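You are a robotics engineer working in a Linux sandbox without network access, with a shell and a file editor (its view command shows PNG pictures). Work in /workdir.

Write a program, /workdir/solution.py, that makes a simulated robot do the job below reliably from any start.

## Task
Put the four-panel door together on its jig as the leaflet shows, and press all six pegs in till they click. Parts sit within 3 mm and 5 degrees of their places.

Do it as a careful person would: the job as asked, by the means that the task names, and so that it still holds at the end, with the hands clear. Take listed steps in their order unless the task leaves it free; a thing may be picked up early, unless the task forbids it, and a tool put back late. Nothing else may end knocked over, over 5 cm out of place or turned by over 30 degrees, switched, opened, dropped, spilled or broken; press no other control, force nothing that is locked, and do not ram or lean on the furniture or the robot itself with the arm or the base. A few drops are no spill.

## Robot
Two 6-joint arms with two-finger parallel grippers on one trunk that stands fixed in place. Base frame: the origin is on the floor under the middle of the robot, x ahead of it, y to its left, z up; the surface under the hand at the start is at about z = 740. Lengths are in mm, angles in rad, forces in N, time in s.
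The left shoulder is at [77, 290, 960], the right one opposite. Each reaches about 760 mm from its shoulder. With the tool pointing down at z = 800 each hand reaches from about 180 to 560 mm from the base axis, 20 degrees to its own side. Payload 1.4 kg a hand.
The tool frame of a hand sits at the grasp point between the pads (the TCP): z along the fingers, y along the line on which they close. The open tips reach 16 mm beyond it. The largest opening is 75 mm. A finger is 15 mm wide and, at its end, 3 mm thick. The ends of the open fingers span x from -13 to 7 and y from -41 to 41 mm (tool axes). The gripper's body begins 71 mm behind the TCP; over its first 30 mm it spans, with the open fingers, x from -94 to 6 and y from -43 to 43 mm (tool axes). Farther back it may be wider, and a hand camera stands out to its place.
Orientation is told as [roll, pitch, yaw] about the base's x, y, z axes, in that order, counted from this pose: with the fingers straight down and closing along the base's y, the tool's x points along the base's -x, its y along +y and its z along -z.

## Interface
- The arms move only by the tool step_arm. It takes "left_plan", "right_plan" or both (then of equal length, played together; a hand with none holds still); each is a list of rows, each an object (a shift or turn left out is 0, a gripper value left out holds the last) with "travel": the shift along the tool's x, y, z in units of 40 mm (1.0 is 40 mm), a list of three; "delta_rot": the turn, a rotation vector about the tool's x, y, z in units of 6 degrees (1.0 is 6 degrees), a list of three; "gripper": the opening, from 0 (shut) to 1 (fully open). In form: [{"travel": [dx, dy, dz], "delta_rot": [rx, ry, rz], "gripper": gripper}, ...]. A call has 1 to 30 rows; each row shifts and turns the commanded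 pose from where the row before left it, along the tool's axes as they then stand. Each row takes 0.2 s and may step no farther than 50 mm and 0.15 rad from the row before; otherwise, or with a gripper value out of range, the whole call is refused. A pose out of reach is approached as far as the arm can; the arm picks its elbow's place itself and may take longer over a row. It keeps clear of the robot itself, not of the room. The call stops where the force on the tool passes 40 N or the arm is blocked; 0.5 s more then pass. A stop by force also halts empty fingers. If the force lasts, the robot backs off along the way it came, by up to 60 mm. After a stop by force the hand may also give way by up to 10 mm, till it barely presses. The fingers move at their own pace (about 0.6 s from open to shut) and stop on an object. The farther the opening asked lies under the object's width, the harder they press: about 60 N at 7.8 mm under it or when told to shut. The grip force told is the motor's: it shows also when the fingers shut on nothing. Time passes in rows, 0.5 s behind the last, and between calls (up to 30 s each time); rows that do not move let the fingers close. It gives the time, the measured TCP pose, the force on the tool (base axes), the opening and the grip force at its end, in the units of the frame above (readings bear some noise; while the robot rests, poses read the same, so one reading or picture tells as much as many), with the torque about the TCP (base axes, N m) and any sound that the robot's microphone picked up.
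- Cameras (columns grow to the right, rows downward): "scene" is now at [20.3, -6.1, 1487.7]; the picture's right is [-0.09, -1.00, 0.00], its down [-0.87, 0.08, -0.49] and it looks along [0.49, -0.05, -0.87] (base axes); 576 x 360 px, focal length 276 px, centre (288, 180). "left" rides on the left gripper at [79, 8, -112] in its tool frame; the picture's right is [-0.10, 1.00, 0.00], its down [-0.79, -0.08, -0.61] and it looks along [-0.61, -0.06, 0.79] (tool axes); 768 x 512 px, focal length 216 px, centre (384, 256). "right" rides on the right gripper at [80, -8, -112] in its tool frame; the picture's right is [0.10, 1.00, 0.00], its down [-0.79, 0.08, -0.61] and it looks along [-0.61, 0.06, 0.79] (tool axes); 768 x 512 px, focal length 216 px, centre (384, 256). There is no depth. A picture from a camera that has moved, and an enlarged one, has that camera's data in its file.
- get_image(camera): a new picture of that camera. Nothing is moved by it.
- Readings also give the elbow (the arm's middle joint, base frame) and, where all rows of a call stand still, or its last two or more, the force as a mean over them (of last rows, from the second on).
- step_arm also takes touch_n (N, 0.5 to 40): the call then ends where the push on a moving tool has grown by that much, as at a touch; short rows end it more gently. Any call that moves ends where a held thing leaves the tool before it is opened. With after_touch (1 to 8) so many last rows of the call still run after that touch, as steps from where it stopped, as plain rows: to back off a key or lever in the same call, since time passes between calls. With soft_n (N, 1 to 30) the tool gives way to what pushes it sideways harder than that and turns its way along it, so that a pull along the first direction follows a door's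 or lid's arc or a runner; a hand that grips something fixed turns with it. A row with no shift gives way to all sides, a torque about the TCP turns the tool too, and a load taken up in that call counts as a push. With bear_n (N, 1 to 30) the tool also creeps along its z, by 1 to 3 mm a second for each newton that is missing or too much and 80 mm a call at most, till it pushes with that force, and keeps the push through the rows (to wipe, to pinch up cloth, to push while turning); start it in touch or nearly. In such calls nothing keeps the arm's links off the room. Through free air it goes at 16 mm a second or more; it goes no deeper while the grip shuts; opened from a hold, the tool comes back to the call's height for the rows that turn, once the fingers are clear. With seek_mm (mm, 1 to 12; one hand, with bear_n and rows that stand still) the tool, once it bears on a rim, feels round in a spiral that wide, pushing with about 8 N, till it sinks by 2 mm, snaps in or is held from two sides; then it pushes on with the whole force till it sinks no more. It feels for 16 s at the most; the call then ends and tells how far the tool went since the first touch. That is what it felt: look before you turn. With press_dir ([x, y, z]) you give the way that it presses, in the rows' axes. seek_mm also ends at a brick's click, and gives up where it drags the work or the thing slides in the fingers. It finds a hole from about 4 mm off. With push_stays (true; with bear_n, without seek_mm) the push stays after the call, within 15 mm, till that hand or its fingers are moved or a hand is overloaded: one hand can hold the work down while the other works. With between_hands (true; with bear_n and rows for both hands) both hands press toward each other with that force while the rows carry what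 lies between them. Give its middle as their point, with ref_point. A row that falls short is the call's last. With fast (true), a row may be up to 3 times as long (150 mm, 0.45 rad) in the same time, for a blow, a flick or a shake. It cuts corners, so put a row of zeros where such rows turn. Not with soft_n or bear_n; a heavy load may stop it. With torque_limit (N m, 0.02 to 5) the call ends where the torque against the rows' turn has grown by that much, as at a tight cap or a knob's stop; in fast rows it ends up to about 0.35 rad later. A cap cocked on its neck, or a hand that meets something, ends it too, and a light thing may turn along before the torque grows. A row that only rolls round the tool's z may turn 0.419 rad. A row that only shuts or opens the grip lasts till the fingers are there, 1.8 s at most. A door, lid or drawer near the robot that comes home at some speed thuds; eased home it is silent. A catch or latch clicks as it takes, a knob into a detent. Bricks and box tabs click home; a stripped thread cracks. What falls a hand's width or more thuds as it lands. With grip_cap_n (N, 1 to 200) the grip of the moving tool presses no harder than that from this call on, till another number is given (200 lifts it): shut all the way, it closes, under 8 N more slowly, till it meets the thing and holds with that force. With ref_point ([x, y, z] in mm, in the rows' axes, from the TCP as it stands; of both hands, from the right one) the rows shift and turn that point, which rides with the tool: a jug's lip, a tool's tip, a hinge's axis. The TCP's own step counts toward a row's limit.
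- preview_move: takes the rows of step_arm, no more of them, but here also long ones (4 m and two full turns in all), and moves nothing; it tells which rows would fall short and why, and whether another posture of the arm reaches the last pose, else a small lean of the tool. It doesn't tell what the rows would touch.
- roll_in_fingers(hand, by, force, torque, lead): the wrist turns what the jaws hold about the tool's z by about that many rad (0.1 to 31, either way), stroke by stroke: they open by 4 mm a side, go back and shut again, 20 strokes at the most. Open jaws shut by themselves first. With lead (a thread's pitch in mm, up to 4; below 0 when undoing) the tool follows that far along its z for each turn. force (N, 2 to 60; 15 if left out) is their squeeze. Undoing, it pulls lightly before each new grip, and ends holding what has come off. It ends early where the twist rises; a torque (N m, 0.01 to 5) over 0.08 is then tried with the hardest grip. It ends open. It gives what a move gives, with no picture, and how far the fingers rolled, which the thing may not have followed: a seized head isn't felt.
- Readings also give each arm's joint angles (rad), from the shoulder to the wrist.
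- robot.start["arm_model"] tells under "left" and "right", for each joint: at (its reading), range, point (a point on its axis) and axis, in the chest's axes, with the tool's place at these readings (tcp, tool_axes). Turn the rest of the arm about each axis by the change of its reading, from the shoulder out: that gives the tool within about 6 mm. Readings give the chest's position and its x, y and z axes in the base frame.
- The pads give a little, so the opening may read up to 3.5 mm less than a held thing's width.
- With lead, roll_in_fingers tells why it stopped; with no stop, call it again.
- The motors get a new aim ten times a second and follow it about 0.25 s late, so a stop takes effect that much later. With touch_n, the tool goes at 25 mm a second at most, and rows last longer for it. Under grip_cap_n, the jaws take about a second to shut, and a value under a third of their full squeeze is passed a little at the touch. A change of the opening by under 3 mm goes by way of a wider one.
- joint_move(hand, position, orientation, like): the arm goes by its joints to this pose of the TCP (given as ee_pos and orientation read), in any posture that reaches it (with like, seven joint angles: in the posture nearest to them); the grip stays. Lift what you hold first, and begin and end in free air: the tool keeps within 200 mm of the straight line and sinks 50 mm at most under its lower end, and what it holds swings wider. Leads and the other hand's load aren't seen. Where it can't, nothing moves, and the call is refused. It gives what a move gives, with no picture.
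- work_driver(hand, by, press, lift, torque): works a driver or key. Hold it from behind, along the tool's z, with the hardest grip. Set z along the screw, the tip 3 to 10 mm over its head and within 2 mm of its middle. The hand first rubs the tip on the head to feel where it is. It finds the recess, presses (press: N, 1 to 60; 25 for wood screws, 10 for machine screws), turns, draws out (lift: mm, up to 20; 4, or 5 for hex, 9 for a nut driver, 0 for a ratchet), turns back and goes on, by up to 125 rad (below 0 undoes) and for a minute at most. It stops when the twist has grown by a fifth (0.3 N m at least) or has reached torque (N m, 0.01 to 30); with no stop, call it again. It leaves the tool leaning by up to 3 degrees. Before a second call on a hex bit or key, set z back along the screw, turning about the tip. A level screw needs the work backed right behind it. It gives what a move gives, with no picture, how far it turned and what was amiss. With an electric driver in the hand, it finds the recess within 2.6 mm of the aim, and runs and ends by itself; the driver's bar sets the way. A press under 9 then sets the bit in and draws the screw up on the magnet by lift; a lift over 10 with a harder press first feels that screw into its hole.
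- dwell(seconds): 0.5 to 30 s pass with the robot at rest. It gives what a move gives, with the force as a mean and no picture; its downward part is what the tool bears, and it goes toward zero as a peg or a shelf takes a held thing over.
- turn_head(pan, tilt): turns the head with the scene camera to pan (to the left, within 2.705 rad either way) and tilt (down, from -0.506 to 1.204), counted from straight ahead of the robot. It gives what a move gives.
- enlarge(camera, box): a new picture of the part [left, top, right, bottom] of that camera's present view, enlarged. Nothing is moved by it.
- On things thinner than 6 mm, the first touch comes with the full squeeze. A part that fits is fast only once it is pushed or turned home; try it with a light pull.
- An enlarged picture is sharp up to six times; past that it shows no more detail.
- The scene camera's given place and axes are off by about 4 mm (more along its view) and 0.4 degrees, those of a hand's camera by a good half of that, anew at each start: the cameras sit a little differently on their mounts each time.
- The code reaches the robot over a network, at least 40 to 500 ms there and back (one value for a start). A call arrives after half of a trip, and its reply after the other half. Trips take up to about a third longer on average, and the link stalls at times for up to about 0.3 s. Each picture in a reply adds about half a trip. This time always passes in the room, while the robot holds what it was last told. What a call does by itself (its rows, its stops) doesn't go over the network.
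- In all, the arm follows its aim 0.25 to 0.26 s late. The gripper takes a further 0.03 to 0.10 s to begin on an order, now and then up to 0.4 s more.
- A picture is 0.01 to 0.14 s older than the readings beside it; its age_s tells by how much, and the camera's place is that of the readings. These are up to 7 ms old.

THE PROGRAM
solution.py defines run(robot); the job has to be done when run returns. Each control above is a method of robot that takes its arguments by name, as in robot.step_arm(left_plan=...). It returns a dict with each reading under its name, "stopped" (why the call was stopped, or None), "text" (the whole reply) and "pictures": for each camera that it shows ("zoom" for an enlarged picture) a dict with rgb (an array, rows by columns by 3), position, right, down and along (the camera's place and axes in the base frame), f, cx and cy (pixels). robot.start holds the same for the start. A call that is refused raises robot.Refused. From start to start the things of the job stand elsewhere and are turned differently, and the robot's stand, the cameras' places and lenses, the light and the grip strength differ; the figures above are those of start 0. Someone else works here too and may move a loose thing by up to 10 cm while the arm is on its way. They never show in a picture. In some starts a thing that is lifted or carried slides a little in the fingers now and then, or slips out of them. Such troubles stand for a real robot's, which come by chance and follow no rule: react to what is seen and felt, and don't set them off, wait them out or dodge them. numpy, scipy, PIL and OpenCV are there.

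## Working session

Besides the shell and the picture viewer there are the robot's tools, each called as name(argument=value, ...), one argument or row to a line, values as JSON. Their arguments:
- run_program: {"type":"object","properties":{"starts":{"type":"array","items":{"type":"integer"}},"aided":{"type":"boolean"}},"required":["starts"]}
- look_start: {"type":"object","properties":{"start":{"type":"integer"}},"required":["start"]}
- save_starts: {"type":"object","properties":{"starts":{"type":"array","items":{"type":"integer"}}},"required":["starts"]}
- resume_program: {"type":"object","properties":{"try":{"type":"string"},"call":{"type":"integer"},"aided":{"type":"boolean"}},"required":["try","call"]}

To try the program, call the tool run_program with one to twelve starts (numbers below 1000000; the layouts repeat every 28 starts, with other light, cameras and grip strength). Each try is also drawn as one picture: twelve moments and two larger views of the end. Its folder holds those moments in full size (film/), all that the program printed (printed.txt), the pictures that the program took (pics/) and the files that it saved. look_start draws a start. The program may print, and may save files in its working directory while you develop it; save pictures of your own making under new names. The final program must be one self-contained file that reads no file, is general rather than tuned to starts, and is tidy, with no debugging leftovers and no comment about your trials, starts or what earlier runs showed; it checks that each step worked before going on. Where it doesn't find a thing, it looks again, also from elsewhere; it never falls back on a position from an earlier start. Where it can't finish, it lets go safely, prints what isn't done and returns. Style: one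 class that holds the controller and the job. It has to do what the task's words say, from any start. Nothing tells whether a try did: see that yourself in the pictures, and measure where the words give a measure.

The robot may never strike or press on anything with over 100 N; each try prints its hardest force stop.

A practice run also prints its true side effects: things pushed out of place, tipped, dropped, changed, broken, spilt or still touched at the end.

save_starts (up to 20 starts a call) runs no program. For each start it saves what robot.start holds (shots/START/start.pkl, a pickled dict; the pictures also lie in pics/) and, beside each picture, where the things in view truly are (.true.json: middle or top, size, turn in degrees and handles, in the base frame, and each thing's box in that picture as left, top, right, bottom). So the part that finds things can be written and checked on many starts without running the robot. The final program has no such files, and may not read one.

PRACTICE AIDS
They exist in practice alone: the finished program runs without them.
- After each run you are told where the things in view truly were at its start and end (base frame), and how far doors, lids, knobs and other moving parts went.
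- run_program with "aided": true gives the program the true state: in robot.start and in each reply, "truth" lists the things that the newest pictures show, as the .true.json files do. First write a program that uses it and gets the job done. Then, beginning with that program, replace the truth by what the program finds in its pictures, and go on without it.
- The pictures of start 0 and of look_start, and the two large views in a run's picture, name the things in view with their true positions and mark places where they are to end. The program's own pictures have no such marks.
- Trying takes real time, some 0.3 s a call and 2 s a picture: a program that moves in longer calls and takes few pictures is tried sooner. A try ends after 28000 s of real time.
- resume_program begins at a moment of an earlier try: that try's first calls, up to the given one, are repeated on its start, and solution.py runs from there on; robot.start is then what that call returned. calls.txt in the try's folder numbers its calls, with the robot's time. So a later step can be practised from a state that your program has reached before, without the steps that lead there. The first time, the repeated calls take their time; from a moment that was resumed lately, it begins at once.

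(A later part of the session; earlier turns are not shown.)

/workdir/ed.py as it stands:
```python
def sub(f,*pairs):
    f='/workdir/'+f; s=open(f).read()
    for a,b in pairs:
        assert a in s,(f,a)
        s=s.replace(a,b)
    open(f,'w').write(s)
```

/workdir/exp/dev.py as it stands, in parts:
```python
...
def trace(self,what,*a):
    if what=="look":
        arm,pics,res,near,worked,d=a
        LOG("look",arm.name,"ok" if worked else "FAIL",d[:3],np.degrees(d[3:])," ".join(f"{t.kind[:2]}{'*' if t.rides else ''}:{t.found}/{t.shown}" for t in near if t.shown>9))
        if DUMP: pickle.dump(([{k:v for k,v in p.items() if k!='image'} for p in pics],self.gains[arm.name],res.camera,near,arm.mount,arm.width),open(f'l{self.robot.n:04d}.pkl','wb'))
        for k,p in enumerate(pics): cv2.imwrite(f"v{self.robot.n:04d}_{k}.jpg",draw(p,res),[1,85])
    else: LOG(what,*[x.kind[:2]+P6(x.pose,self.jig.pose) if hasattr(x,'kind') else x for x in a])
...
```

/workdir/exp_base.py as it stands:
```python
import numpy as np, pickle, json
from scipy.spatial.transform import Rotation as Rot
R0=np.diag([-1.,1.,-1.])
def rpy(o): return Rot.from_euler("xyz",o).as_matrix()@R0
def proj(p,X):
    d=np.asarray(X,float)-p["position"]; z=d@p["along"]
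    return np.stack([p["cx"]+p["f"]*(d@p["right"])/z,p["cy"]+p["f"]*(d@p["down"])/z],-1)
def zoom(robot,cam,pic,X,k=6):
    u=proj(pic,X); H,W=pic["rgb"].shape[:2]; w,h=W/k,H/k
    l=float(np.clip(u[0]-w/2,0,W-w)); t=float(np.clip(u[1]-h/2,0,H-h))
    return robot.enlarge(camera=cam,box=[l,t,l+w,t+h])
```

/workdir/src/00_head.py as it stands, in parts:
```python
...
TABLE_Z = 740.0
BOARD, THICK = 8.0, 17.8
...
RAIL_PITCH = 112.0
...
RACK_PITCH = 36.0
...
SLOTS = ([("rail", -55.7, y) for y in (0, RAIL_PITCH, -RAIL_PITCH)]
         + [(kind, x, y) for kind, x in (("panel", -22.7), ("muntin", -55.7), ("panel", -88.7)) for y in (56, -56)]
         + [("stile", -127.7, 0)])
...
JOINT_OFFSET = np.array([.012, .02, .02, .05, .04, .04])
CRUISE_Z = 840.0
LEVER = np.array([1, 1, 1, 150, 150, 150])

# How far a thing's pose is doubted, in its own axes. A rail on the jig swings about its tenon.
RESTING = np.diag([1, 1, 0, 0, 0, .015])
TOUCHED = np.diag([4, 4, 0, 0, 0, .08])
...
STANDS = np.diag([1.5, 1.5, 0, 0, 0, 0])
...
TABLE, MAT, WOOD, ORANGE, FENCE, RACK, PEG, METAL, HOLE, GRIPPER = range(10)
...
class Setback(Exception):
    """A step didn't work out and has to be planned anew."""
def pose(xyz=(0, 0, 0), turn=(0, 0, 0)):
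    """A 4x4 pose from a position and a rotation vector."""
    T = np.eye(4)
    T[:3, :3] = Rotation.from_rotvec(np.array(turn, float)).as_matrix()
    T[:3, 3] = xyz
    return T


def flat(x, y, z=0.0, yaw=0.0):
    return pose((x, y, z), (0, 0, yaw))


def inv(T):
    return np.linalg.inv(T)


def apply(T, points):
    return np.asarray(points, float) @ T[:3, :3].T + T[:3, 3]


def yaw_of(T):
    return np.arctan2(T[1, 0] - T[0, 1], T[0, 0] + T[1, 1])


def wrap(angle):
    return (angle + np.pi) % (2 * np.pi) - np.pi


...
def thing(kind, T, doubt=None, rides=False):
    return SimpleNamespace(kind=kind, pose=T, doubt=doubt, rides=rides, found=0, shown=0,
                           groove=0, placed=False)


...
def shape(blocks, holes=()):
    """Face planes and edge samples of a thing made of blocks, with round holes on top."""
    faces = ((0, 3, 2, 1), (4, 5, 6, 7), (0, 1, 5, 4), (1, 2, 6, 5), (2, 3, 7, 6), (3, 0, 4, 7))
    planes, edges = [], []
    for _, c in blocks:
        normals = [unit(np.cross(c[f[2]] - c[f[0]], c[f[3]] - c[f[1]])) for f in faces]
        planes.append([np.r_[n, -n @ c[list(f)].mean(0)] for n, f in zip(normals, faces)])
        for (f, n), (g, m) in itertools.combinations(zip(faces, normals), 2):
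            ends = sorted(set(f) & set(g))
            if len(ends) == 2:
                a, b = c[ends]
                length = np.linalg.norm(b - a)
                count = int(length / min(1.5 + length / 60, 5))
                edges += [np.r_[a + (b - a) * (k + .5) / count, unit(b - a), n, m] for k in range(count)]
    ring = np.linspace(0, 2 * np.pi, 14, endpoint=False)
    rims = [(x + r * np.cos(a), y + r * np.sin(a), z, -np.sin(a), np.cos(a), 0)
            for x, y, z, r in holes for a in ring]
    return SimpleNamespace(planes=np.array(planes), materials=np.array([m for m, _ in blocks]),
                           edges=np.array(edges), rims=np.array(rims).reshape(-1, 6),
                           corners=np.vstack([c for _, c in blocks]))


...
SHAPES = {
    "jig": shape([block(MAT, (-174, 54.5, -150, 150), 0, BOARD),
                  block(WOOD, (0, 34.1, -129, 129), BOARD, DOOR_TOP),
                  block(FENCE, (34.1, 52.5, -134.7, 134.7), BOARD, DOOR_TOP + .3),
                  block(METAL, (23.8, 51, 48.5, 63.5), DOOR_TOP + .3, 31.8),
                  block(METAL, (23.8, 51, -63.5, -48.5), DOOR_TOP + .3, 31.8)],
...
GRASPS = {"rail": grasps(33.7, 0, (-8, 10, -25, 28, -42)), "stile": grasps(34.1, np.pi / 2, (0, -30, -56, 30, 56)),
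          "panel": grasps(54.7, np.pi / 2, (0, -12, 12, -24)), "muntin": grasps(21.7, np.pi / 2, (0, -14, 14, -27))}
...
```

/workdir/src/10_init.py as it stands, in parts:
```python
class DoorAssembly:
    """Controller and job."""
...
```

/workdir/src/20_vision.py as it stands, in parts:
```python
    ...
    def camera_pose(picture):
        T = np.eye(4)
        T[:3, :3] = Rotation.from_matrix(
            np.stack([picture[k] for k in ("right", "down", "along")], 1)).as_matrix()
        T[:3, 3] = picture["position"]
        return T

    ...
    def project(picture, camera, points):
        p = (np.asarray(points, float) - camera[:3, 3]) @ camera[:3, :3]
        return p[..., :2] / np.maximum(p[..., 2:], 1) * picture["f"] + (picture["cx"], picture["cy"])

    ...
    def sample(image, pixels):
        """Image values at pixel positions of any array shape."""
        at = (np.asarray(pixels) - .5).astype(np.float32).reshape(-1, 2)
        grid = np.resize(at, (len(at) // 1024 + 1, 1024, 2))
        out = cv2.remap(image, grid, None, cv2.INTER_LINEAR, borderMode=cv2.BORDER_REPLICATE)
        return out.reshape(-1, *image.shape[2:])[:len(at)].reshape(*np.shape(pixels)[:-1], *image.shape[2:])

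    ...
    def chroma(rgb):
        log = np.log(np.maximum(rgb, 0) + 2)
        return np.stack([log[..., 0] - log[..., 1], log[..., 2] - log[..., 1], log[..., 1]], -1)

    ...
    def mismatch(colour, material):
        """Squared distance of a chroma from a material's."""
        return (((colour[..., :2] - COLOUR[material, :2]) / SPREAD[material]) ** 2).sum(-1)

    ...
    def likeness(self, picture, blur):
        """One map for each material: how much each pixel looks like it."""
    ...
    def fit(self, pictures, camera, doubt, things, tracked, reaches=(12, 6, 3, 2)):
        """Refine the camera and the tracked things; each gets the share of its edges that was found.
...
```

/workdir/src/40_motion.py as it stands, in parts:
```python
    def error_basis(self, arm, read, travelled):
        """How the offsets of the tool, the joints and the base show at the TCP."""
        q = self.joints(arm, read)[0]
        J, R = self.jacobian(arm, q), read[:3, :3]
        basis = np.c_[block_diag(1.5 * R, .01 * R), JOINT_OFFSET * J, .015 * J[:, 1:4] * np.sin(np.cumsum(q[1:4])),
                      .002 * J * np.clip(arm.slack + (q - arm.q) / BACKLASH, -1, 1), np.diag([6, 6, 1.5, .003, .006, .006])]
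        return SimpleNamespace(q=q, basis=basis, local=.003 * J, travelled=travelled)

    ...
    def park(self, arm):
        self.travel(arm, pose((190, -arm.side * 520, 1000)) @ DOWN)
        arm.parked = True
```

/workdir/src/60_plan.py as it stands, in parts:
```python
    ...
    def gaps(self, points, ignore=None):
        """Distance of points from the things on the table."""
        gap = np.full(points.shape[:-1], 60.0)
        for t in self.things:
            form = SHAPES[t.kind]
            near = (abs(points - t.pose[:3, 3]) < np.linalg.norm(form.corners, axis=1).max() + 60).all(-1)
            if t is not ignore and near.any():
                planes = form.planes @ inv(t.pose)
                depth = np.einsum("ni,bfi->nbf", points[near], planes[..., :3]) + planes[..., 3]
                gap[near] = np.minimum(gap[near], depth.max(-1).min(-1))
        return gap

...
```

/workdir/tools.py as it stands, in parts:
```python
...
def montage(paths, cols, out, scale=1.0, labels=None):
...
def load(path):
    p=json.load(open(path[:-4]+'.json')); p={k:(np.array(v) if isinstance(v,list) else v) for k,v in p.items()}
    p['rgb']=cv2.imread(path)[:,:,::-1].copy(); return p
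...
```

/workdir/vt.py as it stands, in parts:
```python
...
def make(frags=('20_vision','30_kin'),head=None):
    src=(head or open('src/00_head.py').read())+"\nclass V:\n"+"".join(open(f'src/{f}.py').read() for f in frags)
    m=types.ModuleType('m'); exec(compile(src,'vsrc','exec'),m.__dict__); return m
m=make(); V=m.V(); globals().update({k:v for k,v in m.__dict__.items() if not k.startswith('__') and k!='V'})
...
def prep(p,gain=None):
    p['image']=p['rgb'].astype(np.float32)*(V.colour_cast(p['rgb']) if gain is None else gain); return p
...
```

View /workdir/tmp/m.png

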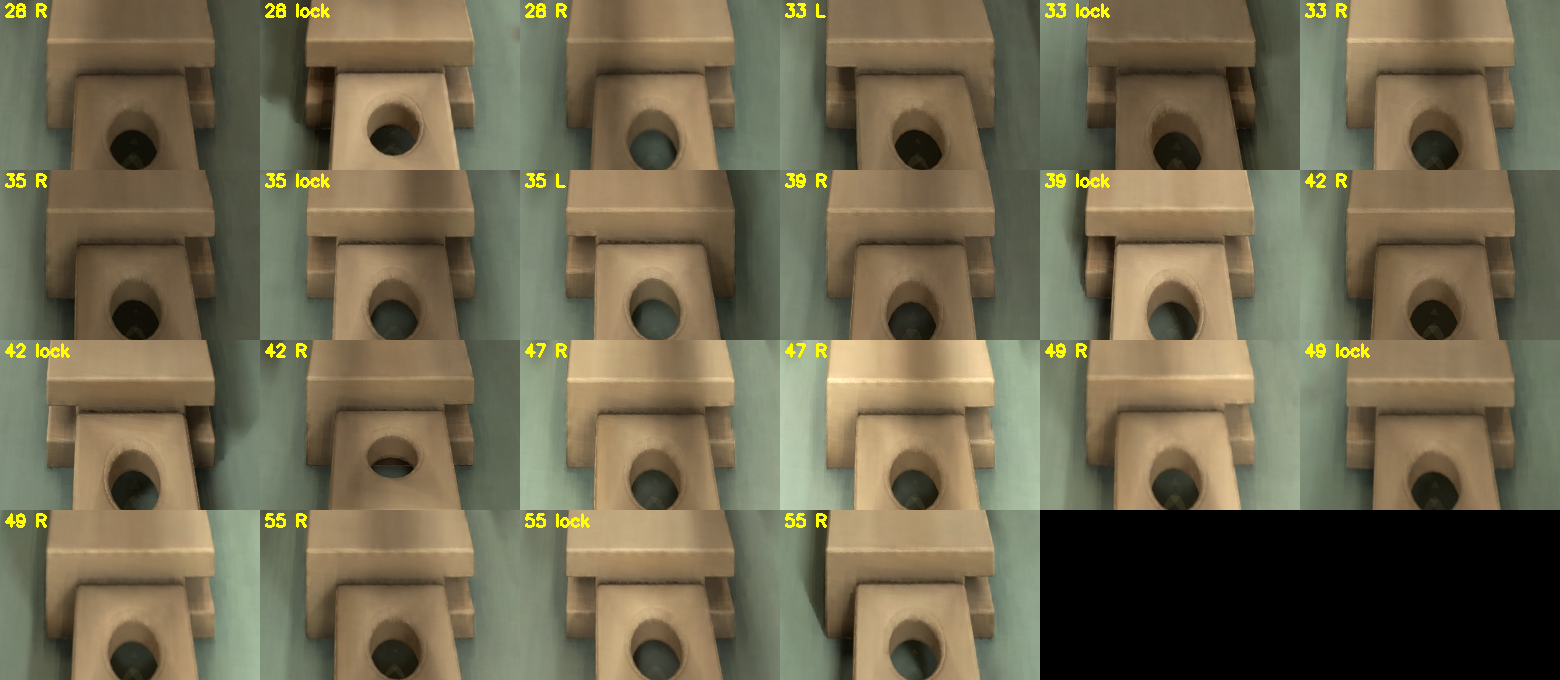

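```bash
cd /workdir
cat > src/55_survey.py <<'E'

    # ---------------------------------------------------------------- finding things

    @staticmethod
    def distance(kind, points):
        """Signed distance of points, in a thing's own axes, from its blocks."""
        planes = SHAPES[kind].planes
        return (np.einsum("...i,bfi->...bf", points, planes[..., :3]) + planes[..., 3]).max(-1).min(-1)

    def footprint(self, t, level=9):
        """Distance of each cell of the table's map from a thing."""
        local = apply(inv(t.pose), TABLE_MAP)
        local[..., 2] = 4 if t.kind == "jig" and level < BOARD else 9
        return self.distance(t.kind, local)

    def map_table(self):
        """Enlarged pictures from the head, and how much each cell of the table's map looks like each material."""
        whole = self.picture("scene")
        camera = self.camera_pose(whole)
        tiles = [self.picture("scene", whole, camera, (x, y, TABLE_Z), 3)
                 for x, side in ((640, 480), (310, 440)) for y in (-side, 0, side)]
        for picture in [whole] + tiles:
            pixel = self.project(picture, camera, TABLE_MAP)
            inside = ((pixel > 2) & (pixel < np.array(picture["rgb"].shape[1::-1]) - 2)).all(-1)
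            seen = self.sample(cv2.GaussianBlur(picture["image"], (0, 0), .7), pixel)
            image = seen if picture is whole else np.where(inside[..., None], seen, image)
        colour = self.chroma(image)
        image *= np.exp(4.9 - np.median(colour[..., 2][self.mismatch(colour, TABLE) < 2]))
        return SimpleNamespace(tiles=tiles, camera=camera, image=image, maps=self.likeness({"image": image}, .3))

    def matches(self, kind, layers, yaws):
        """For each cell, how well a thing of this kind fits there, and at which yaw.

        Each layer is a map with the band of distances from the thing in which it should be high.
        """
        reach = int(np.linalg.norm(SHAPES[kind].corners[:, :2], axis=1).max() / CELL) + 8
        steps = np.arange(-reach, reach + 1) * CELL
        scores = []
        for yaw in yaws:
            score = 0
            for layer, level, low, high in layers:
                cells = np.stack(np.broadcast_arrays(steps[:, None], steps[None], level), -1)
                away = self.distance(kind, apply(flat(0, 0, 0, -yaw), cells))
                band = ((away > low) & (away < high)).astype(np.float32)
                score = score + cv2.filter2D(layer, -1, band / band.sum(), borderType=cv2.BORDER_CONSTANT)
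            scores.append(score / len(layers))
        return np.max(scores, 0), np.asarray(yaws)[np.argmax(scores, 0)]

    def match_at(self, kind, score, yaw, doubt):
        cell = np.unravel_index(score.argmax(), score.shape)
        return thing(kind, flat(*TABLE_MAP[cell][:2], TABLE_Z, yaw[cell]), doubt)

    def find_fixtures(self, view):
        """The jig, the rack and the pegs that stand in it; None unless they show clearly."""
        table, dark = view.maps[..., TABLE], view.maps[..., [MAT, RACK, PEG]].sum(-1)
        wood = view.maps[..., WOOD]
        score, yaw = self.matches("jig", [(dark + wood, 4, -np.inf, 0), (wood, 12, -np.inf, 0), (table, 4, 4, 14)],
                                  np.arange(-.6, .61, .04))
        jig = self.match_at("jig", score, yaw, TOUCHED)
        outside = self.footprint(jig, 4) > 6
        score, yaw = self.matches("rack", [(dark * outside, 9, -np.inf, 0), (table, 9, 7, 13)], np.arange(0, np.pi, .04))
        rack = self.match_at("rack", score, yaw, TOUCHED)
        self.fit(view.tiles, view.camera, np.zeros((6, 6)), [jig, rack], [jig, rack], (5, 3, 2))
        if not (self.seen(jig) and self.seen(rack)):
            return None
        jig.doubt, rack.doubt = None, RESTING
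        pegs = [thing("peg", rack.pose @ flat((k - 2.5) * RACK_PITCH, 0, 4), STANDS / 2) for k in range(6)]
        return [jig, rack] + pegs

    def find_parts(self, view, fixed, wanted):
        """The loose parts that show on the map, at most so many of each kind."""
        free = np.min([self.footprint(t) for t in fixed if t.kind != "peg"], 0) > 4
        board = self.footprint(self.jig, 4) < 8
        ground = view.maps[..., TABLE] + view.maps[..., MAT] * board
        wood = view.maps[..., WOOD] + view.maps[..., RACK] * ~board
        scores = {kind: self.matches(kind, [((view.maps[..., ORANGE] if kind == "panel" else wood) * free, 9, -np.inf, 1),
                                            (np.maximum(ground, .7 * ~free), 9, 8, 14)], np.arange(0, np.pi, np.pi / 48))
                  for kind in wanted if wanted[kind]}
        parts = []
        for _ in range(2 * sum(wanted.values())):
            kinds = [kind for kind in scores if sum(t.kind == kind for t in parts) < wanted[kind]]
            kind = max(kinds, key=lambda kind: scores[kind][0].max(), default=None)
            if kind is None or scores[kind][0].max() < .65:
                break
            part = self.match_at(kind, *scores[kind], TOUCHED)
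            if self.distance("jig", apply(inv(self.jig.pose) @ part.pose, (0, 0, 4))) < 0:
                part.pose[2, 3] += BOARD
            self.fit(view.tiles, view.camera, np.zeros((6, 6)), fixed + parts + [part], [part], (5, 3, 2))
            self.trace("found", part, round(float(scores[kind][0].max()), 2), part.found, part.shown)
            taken = self.footprint(part) < 8
            for other in scores if self.seen(part) else [kind]:
                scores[other][0][taken] = 0
            if self.seen(part):
                part.doubt = RESTING
                parts.append(part)
        return parts

    def face_stile(self, view, stile):
        """Turn the stile's axes so that its holes, and so its groove, are at +x."""
        spots = np.array([(x, k * RAIL_PITCH + y, THICK) for x in (5.7, 7.7, 9.7) for y in (-2, 0, 2) for k in (-1, 0, 1)])
        shade = [0, 0]
        for tile in view.tiles:
            pixels = self.project(tile, view.camera, apply(stile.pose, [spots, spots * (-1, 1, 1)]))
            inside = ((pixels > 2) & (pixels < np.array(tile["rgb"].shape[1::-1]) - 2)).all((0, 2))
            shade += (self.sample(tile["image"], pixels).mean(-1) * inside).sum(1)
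        if shade[1] < shade[0]:
            stile.pose = stile.pose @ flat(0, 0, 0, np.pi)

    def map_clutter(self, view):
        """Signed distance of each cell from whatever else stands about, and from the table's edge."""
        odd = self.mismatch(self.chroma(cv2.blur(view.image, (3, 3))), TABLE) > 2.5
        odd &= np.min([self.footprint(t, 4) for t in self.things], 0) > 16
        odd = cv2.morphologyEx(odd.astype(np.uint8), cv2.MORPH_CLOSE, np.ones((3, 3)))
        _, labels, stats, _ = cv2.connectedComponentsWithStats(cv2.morphologyEx(odd, cv2.MORPH_OPEN, np.ones((4, 4))))
        odd = ((stats[labels, cv2.CC_STAT_AREA] * CELL ** 2 > 3000) & (labels > 0)).astype(np.uint8)
        return CELL * (cv2.distanceTransform(1 - odd, cv2.DIST_L2, 5) - cv2.distanceTransform(odd, cv2.DIST_L2, 5))

    def survey(self):
        """Look over the table, with the arms out of the way, for every part that isn't on the jig yet."""
        for arm in self.arms.values():
            if not arm.parked:
                self.park(arm)
        view = self.map_table()
        if not self.things:
            self.things = self.find_fixtures(view) or []
            if not self.things:
                raise Setback("the jig and the peg rack can't be made out")
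            self.jig = self.things[0]
        fixed = [t for t in self.things if t.placed or t.kind not in GRASPS]
        known = [t for t in self.things if not t.placed and t.kind in GRASPS]
        wanted = {kind: sum(slot[0] == kind for slot in SLOTS) - sum(t.kind == kind for t in fixed) for kind in GRASPS}
        parts = self.find_parts(view, fixed, wanted)
        for k, part in enumerate(parts):
            same = [t for t in known if t.kind == part.kind and np.linalg.norm(t.pose[:3, 3] - part.pose[:3, 3]) < 6
                    and abs(np.sin(yaw_of(t.pose) - yaw_of(part.pose))) < .06]
            if same:
                parts[k] = same[0]
            elif part.kind == "stile":
                self.face_stile(view, part)
        self.things = fixed + parts
        self.clutter = self.map_clutter(view)

    def read_grooves(self, arm, rail, tool, end):
        """Tell from the notches beside one of its tenons which sides of a rail are grooved."""
        camera = tool @ arm.mount
        picture = self.picture(arm.name, self.robot.start["pictures"][arm.name], camera, apply(rail.pose, (end * 55, 0, 9)), 5)
        ys, zs = np.arange(12.2, 15.6, .3), np.arange(15.5, 9.4, -.25)
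        steps = []
        for side in (1, -1):
            face = np.stack(np.broadcast_arrays(end * 54.6, side * ys[None], zs[:, None]), -1)
            shade = np.log(self.sample(picture["image"], self.project(picture, camera, apply(rail.pose, face))).mean((1, 2)) + 3)
            steps.append((shade[:-4] - shade[4:]).max())
        self.trace("grooves", np.round(steps, 2).tolist())
        if max(steps) < .15 or any(.09 < step < .15 for step in steps):
            return None
        return int(steps[0] > .12) - int(steps[1] > .12)
E
python3 - <<'E'
from ed import sub
sub('src/00_head.py',('CRUISE_Z = 840.0\n','CRUISE_Z = 840.0\n'),
('''# How far a thing's pose is doubted''','''# The cells in which the table is mapped, at half the height of the parts.
CELL = 2.5
TABLE_MAP = np.stack(np.broadcast_arrays(np.arange(100, 900, CELL)[:, None], np.arange(-820, 820, CELL), TABLE_Z + 9), -1)

# How far a thing's pose is doubted'''),
('groove=0, placed=False','groove=None, placed=False'))
E
cat > t20.py <<'E'
import sys; sys.path.insert(0,'.')
import vt
from tools import *
import types,time,glob
src=open('src/00_head.py').read()+"\n\n"+"".join(open(f).read() for f in sorted(glob.glob('src/[1-8]*.py')))
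exec(src)
np.set_printoptions(precision=1,suppress=True,linewidth=200)
ims=[]
for f in sorted(glob.glob('runs/030_start*/survey.pkl')):
    pics,gains,true=pickle.load(open(f,'rb')); c=DoorAssembly.__new__(DoorAssembly); c.arms={}; c.things=[]
    it=iter(pics); c.picture=lambda *a,**k: vt.prep(next(it),gains['scene']); tr=[]
    c.trace=lambda *a: tr.append(a[2:])
    mt=c.map_table; keep=[]; c.map_table=lambda:(keep.append(mt()),keep[0])[1]
    t0=time.time(); c.survey(); J=c.jig.pose
    print(f[14:16],'%.1fs'%(time.time()-t0),'jig',(inv(true[0].pose)@J)[:2,3],round(np.degrees(yaw_of(J)),2),len(c.things),'scores',min(t[0] for t in tr),'edges',round(min(t[1]/max(t[2],1) for t in tr),2),len(tr))
    out=[]
    for t in c.things[1:]:
        if t.kind=='peg': continue
        T=true[0].pose@inv(J)@t.pose; o=min((u for u in true if u.kind==t.kind),key=lambda u:np.linalg.norm(u.pose[:2,3]-T[:2,3]))
        d=np.degrees(wrap(yaw_of(T)-yaw_of(o.pose))); d=d if t.kind=='stile' else (d+90)%180-90
        out.append('%s%.0f,%.0f,%.0f'%(t.kind[0],*(T[:2,3]-o.pose[:2,3]),d))
    print('    ',' '.join(out))
    im=np.clip(keep[0].image[::-1,::-1,::-1],0,255).astype(np.uint8).copy(); m=(c.clutter[::-1,::-1]<0); im[m]=im[m]//2+np.array([100,0,100],np.uint8); ims.append(im)
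montage(ims,2,'tmp/m.png',1)
ok=[]
for f in sorted(glob.glob('runs/030_start*/ends.pkl')):
    for p,g,cam,T,s,gr in pickle.load(open(f,'rb')):
        c.picture=lambda *a,**k: vt.prep(p,g); c.robot=SimpleNamespace(start={'pictures':{'x':0}}); c.trace=lambda *a: tr.append(a[1])
        r=c.read_grooves(SimpleNamespace(name='x',mount=np.eye(4)),thing('rail',T),cam,-s); ok.append((r==gr,tr[-1]))
print(ok)
E
python3 t20.py
```

```text
28 30.6s jig [-7.  -0.2] -0.18 18 scores 0.73 edges 0.7 10
     r1,-0,0 s1,0,0 r1,1,-0 p2,1,0 r1,1,0 m1,-0,-0 m1,0,1 p1,0,-0 p2,-1,0 r1,1,-0 p1,0,1
33 33.8s jig [-2.7 -5.4] 0.06 18 scores 0.87 edges 0.77 10
     r2,1,-0 s2,-1,-0 p2,0,0 r1,-2,0 r1,-1,0 p2,0,0 m3,1,1 p1,-0,0 m1,1,0 r2,-2,-1 p2,1,-0
35 34.3s jig [-1.9  1.8] -0.14 18 scores 0.72 edges 0.69 10
     r2,1,0 s1,-1,0 r2,-1,0 m1,3,-1 r2,-1,0 r2,-0,0 p2,1,0 p2,1,-0 p0,4,0 m1,1,-0 p2,1,0
39 31.8s jig [-7.1 -4. ] 0.39 18 scores 0.86 edges 0.76 10
     r2,1,-0 r1,-1,-0 p0,0,-0 m2,2,0 s2,-0,0 m2,1,-0 p2,1,-0 p2,0,0 p2,1,-0 r2,-2,0 r0,-2,-0
42 31.9s jig [-13.5  -3.4] 0.16 18 scores 0.88 edges 0.76 10
     r3,2,-0 r1,-5,0 s4,-2,-0 r3,-3,0 m2,3,1 r5,-4,-1 m5,2,-0 p-1,1,-0 p1,3,0 p4,3,-0 p3,3,0
47 31.7s jig [-2.1 -3.7] 0.43 18 scores 0.86 edges 0.83 10
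     r1,0,-0 r0,-1,0 m1,-0,-0 r1,-2,0 m2,-1,-1 p1,0,0 p1,1,-0 s1,0,-0 p1,2,-0 p1,0,-0 r0,-3,-0
49 33.8s jig [ 2.5 -6. ] -0.31 18 scores 0.89 edges 0.69 10
     r1,-1,-0 r-0,3,1 r0,3,0 r0,3,0 p1,-3,-0 p1,-4,-0 s-0,2,-0 p1,-2,0 m2,-1,1 p2,-3,-0 m-1,0,1
55 30.9s jig [-5.5 -4.8] -0.17 18 scores 0.84 edges 0.96 10
     r1,-1,-0 r0,2,-0 r1,1,-0 r1,1,0 p2,-3,0 m0,-1,0 p2,-2,0 p1,-2,0 p2,-2,0 s1,1,0 m2,-0,0
[(True, [0.49000000953674316, 0.05000000074505806]), (False, [1.190000057220459, 0.14000000059604645]), (True, [0.49000000953674316, 0.07000000029802322]), (True, [0.75, 0.05999999865889549]), (True, [0.7200000286102295, 0.1899999976158142]), (True, [0.3700000047683716, 0.07999999821186066]), (True, [0.5699999928474426, 0.05999999865889549]), (True, [0.7099999785423279, 0.8500000238418579]), (True, [0.5799999833106995, 0.07999999821186066]), (True, [0.38999998569488525, 0.05999999865889549]), (True, [1.059999942779541, 0.23999999463558197]), (True, [0.5600000023841858, 0.05999999865889549]), (True, [0.9700000286102295, 0.25]), (True, [0.49000000953674316, 0.07999999821186066]), (True, [0.6000000238418579, 0.03999999910593033]), (True, [0.5600000023841858, 0.05999999865889549]), (True, [0.4000000059604645, 0.09000000357627869]), (True, [0.5, 0.4000000059604645]), (True, [0.3100000023841858, 0.07999999821186066]), (True, [0.46000000834465027, 0.07999999821186066]), (True, [0.5400000214576721, 0.6299999952316284]), (True, [0.25, 0.05999999865889549])]
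```

View /workdir/tmp/m.png

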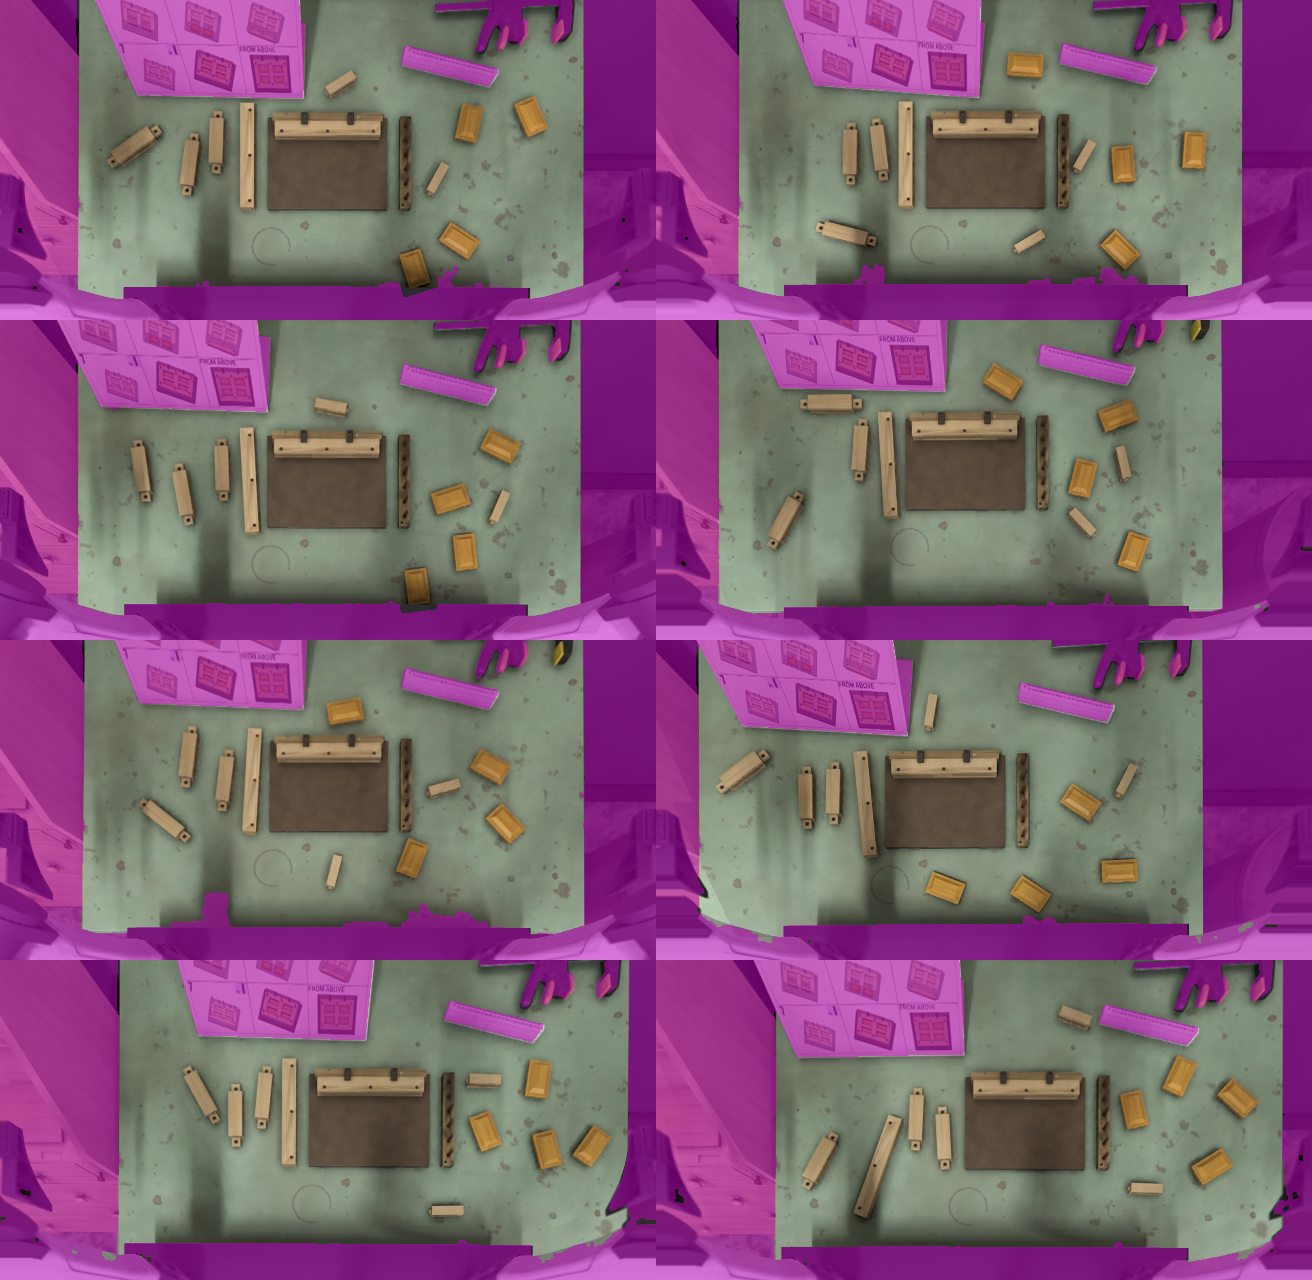

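```bash
cd /workdir && python3 - <<'E'
from ed import sub
sub('src/55_survey.py',
('''        planes = SHAPES[kind].planes
        return (np.einsum("...i,bfi->...bf", points, planes[..., :3]) + planes[..., 3]).max(-1).min(-1)
''','''        planes, points = SHAPES[kind].planes, np.asarray(points)
        depths = planes[..., :3] @ points.reshape(-1, 3).T + planes[..., 3:]
        return depths.max(1).min(0).reshape(points.shape[:-1])
'''),
('''        local = apply(inv(t.pose), TABLE_MAP)
        local[..., 2] = 4 if t.kind == "jig" and level < BOARD else 9
        return self.distance(t.kind, local)
''','''        local = apply(inv(t.pose), TABLE_MAP)
        local[..., 2] = level
        near = np.hypot(local[..., 0], local[..., 1]) < SHAPES[t.kind].radius + 40
        away = np.full(near.shape, 40.0)
        away[near] = self.distance(t.kind, local[near])
        return away
'''),
('''int(np.linalg.norm(SHAPES[kind].corners[:, :2], axis=1).max() / CELL) + 8''','''int(SHAPES[kind].radius / CELL) + 8'''),
('''        odd &= np.min([self.footprint(t, 4) for t in self.things], 0) > 16
''','''        known = [self.footprint(t, 4 if t.kind == "jig" else 9) for t in self.things]
        odd &= (np.min(known, 0) > 16) & (TABLE_MAP[..., 0] > 300)
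'''),
('''        ys, zs = np.arange(12.2, 15.6, .3), np.arange(15.5, 9.4, -.25)
''','''        ys, zs = np.arange(11.8, 15.7, .25), np.arange(15, 9.9, -.25)
'''),
('''            shade = np.log(self.sample(picture["image"], self.project(picture, camera, apply(rail.pose, face))).mean((1, 2)) + 3)
            steps.append((shade[:-4] - shade[4:]).max())
        self.trace("grooves", np.round(steps, 2).tolist())
''','''            patch = self.sample(picture["image"], self.project(picture, camera, apply(rail.pose, face)))
            shade = np.log(patch.reshape(len(zs), 2, -1, 3).mean(2) + 3)
            steps.append(float((shade[:-4] - shade[4:]).max()))
        self.trace("grooves", np.round(steps, 2).tolist())
'''),
('''        if max(steps) < .15 or any(.09 < step < .15 for step in steps):
            return None
        return int(steps[0] > .12) - int(steps[1] > .12)''','''        if max(steps) < .2 or any(.14 < step < .2 for step in steps):
            return None
        return int(steps[0] > .17) - int(steps[1] > .17)'''),
('''np.arange(0, np.pi, .04))''','''np.arange(0, np.pi, .06))'''),
('''np.arange(-.6, .61, .04)''','''np.arange(-.6, .61, .05)'''),
)
sub('src/00_head.py',('''                           corners=np.vstack([c for _, c in blocks]))''','''                           corners=corners, radius=np.linalg.norm(corners, axis=1).max())'''),
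('''    return SimpleNamespace(planes=np.array(planes)''','''    corners = np.vstack([c for _, c in blocks])
    return SimpleNamespace(planes=np.array(planes)'''),
('RESTING = np.diag([1, 1, 0, 0, 0, .015])','RESTING = np.diag([2, 2, 0, 0, 0, .02])'))
sub('src/40_motion.py',('np.diag([6, 6, 1.5,','np.diag([8, 8, 1.5,'))
sub('src/60_plan.py',('''            form = SHAPES[t.kind]
            near = (abs(points - t.pose[:3, 3]) < np.linalg.norm(form.corners, axis=1).max() + 60).all(-1)
            if t is not ignore and near.any():
                planes = form.planes @ inv(t.pose)
                depth = np.einsum("ni,bfi->nbf", points[near], planes[..., :3]) + planes[..., 3]
                gap[near] = np.minimum(gap[near], depth.max(-1).min(-1))
''','''            near = (abs(points - t.pose[:3, 3]) < SHAPES[t.kind].radius + 30).all(-1)
            if t is not ignore and near.any():
                gap[near] = np.minimum(gap[near], self.distance(t.kind, apply(inv(t.pose), points[near])))
'''),
('''        """Distance of points from the things on the table."""
        gap = np.full(points.shape[:-1], 60.0)
''','''        """Distance of points from the things on the table. Clutter is taken to rise from its rim."""
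        gap = self.sample(self.clutter, (points - TABLE_MAP[0, 0])[..., 1::-1] / CELL + .5)
        gap = np.minimum(np.maximum(gap, .8 * gap + .6 * (points[..., 2] - TABLE_Z - 20)), 30)
'''))
E
python3 t20.py | grep -v "^   "; cat t10.py; python3 t10.py
```

```text
28 22.9s jig [-7.  -0.2] -0.18 18 scores 0.73 edges 0.7 10
33 22.6s jig [-2.7 -5.4] 0.06 18 scores 0.87 edges 0.77 10
35 21.8s jig [-1.9  1.8] -0.14 18 scores 0.72 edges 0.69 10
39 20.5s jig [-7.1 -4. ] 0.39 18 scores 0.86 edges 0.76 10
42 20.6s jig [-13.5  -3.4] 0.16 18 scores 0.88 edges 0.76 10
47 19.9s jig [-2.1 -3.7] 0.43 18 scores 0.86 edges 0.83 10
49 20.7s jig [ 2.5 -6. ] -0.31 18 scores 0.89 edges 0.69 10
55 20.2s jig [-5.5 -4.8] -0.17 18 scores 0.84 edges 0.96 10
[(True, [0.62, 0.09]), (True, [1.88, 0.22]), (True, [0.64, 0.11]), (True, [1.33, 0.08]), (True, [1.23, 0.37]), (True, [0.5, 0.12]), (True, [0.79, 0.1]), (True, [1.04, 1.2]), (True, [0.83, 0.11]), (True, [0.44, 0.12]), (True, [1.77, 0.59]), (True, [0.67, 0.13]), (True, [1.3, 0.32]), (False, [0.73, 0.15]), (True, [0.74, 0.07]), (True, [0.76, 0.11]), (True, [0.45, 0.13]), (True, [0.65, 0.6]), (False, [0.44, 0.16]), (True, [0.62, 0.13]), (True, [0.72, 0.89]), (True, [0.56, 0.11])]
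from vt import *
arms={h:mkarm(h) for h in HANDS}
def pts(w):
    f=[(x,s*(w/2+t),z,0) for s in(-1,1) for x,z,t in((6.5,13,3.5),(-5,13,3.5),(6.5,13,0),(-5,13,0),(6.5,0,5),(-18,0,5),(6.5,-20,10),(-35,-20,10))]
    b=[(x,s*y,z,8) for s in(-1,0,1) for x,y,z in((98,28,-97),(113,28,-117),(60,28,-85),(-94,43,-71),(6,43,-71))]
    return np.array(f+b,float)
def clearance(poses,w,things):
    p=pts(w); P=np.einsum('nij,mj->nmi',poses[:,:3,:3],p[:,:3])+poses[:,None,:3,3]
    gap=P[...,2]-TABLE_Z
    for t in things:
        pl=SHAPES[t.kind].planes@inv(t.pose)
        gap=np.minimum(gap,(np.einsum('nmi,bfi->nmbf',P,pl[...,:3])+pl[...,3]).max(-1).min(-1))
    return (gap-p[:,3]).min(1)
for s in range(28):
    W=world(s); out=[]
    for t in W:
        if t.kind in GRASPS:
            g=GRASPS[t.kind]; T=t.pose@g.poses
            cl=clearance(T,min(g.width+14,75),[o for o in W if o is not t])
            r=np.array([V.joints(a,T)[1] for a in arms.values()]); r[:,cl<3]=-9
            if r.max()<.15: out.append("%s(%d,%d,%d) r=%.2f R=%d"%(t.kind,*t.pose[:2,3],np.degrees(yaw_of(t.pose)),r.max(),min(np.linalg.norm(t.pose[:2,3]-a.base[:2]) for a in arms.values())))
    print(s,W[0].pose[:2,3],out)
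0 [557.   0.] ['muntin(692,-32,-148) r=-0.47 R=686']
1 [557. -50.] ['muntin(671,-64,170) r=-0.34 R=654', 'panel(656,-540,117) r=-0.04 R=642']
2 [557.   0.] ['rail(600,466,124) r=0.02 R=564']
3 [557.   0.] ['muntin(703,-68,22) r=-0.61 R=683']
4 [557.   0.] ['panel(642,-237,176) r=-0.26 R=585', 'panel(664,-490,180) r=-0.42 R=633']
5 [557.   0.] ['panel(738,-99,176) r=-0.83 R=707']
6 [557.   0.] []
7 [557.   0.] ['muntin(680,-11,170) r=-0.42 R=684', 'panel(586,-437,-26) r=0.04 R=543']
8 [557. 100.] ['panel(216,-12,152) r=0.14 R=327']
9 [557.   0.] ['muntin(669,-36,134) r=-0.01 R=663']
10 [557.  50.] ['rail(563,532,-76) r=-0.03 R=553']
11 [607.  50.] ['rail(697,386,90) r=-0.66 R=642', 'panel(750,-45,-31) r=-0.58 R=735', 'panel(662,-333,20) r=-0.13 R=602']
12 [557.   0.] []
13 [607. -50.] ['panel(584,-365,175) r=0.05 R=528', 'panel(721,-553,104) r=-0.25 R=707']
14 [607.   0.] ['panel(734,-41,10) r=-0.83 R=722']
15 [557.   0.] ['muntin(651,-297,176) r=-0.37 R=591']
16 [557.   0.] ['panel(257,-315,4) r=0.14 R=197']
17 [557.   0.] ['muntin(727,-73,-167) r=-0.80 R=704']
18 [ 557. -100.] []
19 [557. 100.] ['rail(575,608,-53) r=-0.40 R=600', 'muntin(718,133,81) r=-0.12 R=678']
20 [557.  50.] ['rail(579,470,104) r=-0.06 R=546']
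21 [ 557. -100.] ['muntin(593,-383,178) r=0.01 R=539']
22 [557.   0.] []
23 [557.   0.] ['panel(633,-280,156) r=0.14 R=573', 'muntin(667,44,-148) r=-0.03 R=658', 'panel(644,-448,-5) r=-0.38 R=602']
24 [557.   0.] []
25 [557.   0.] ['muntin(637,-291,164) r=-0.08 R=577']
26 [557.   0.] []
27 [ 557. -100.] ['muntin(757,-223,-21) r=-0.65 R=701', 'panel(558,-628,-43) r=-0.33 R=596']
```

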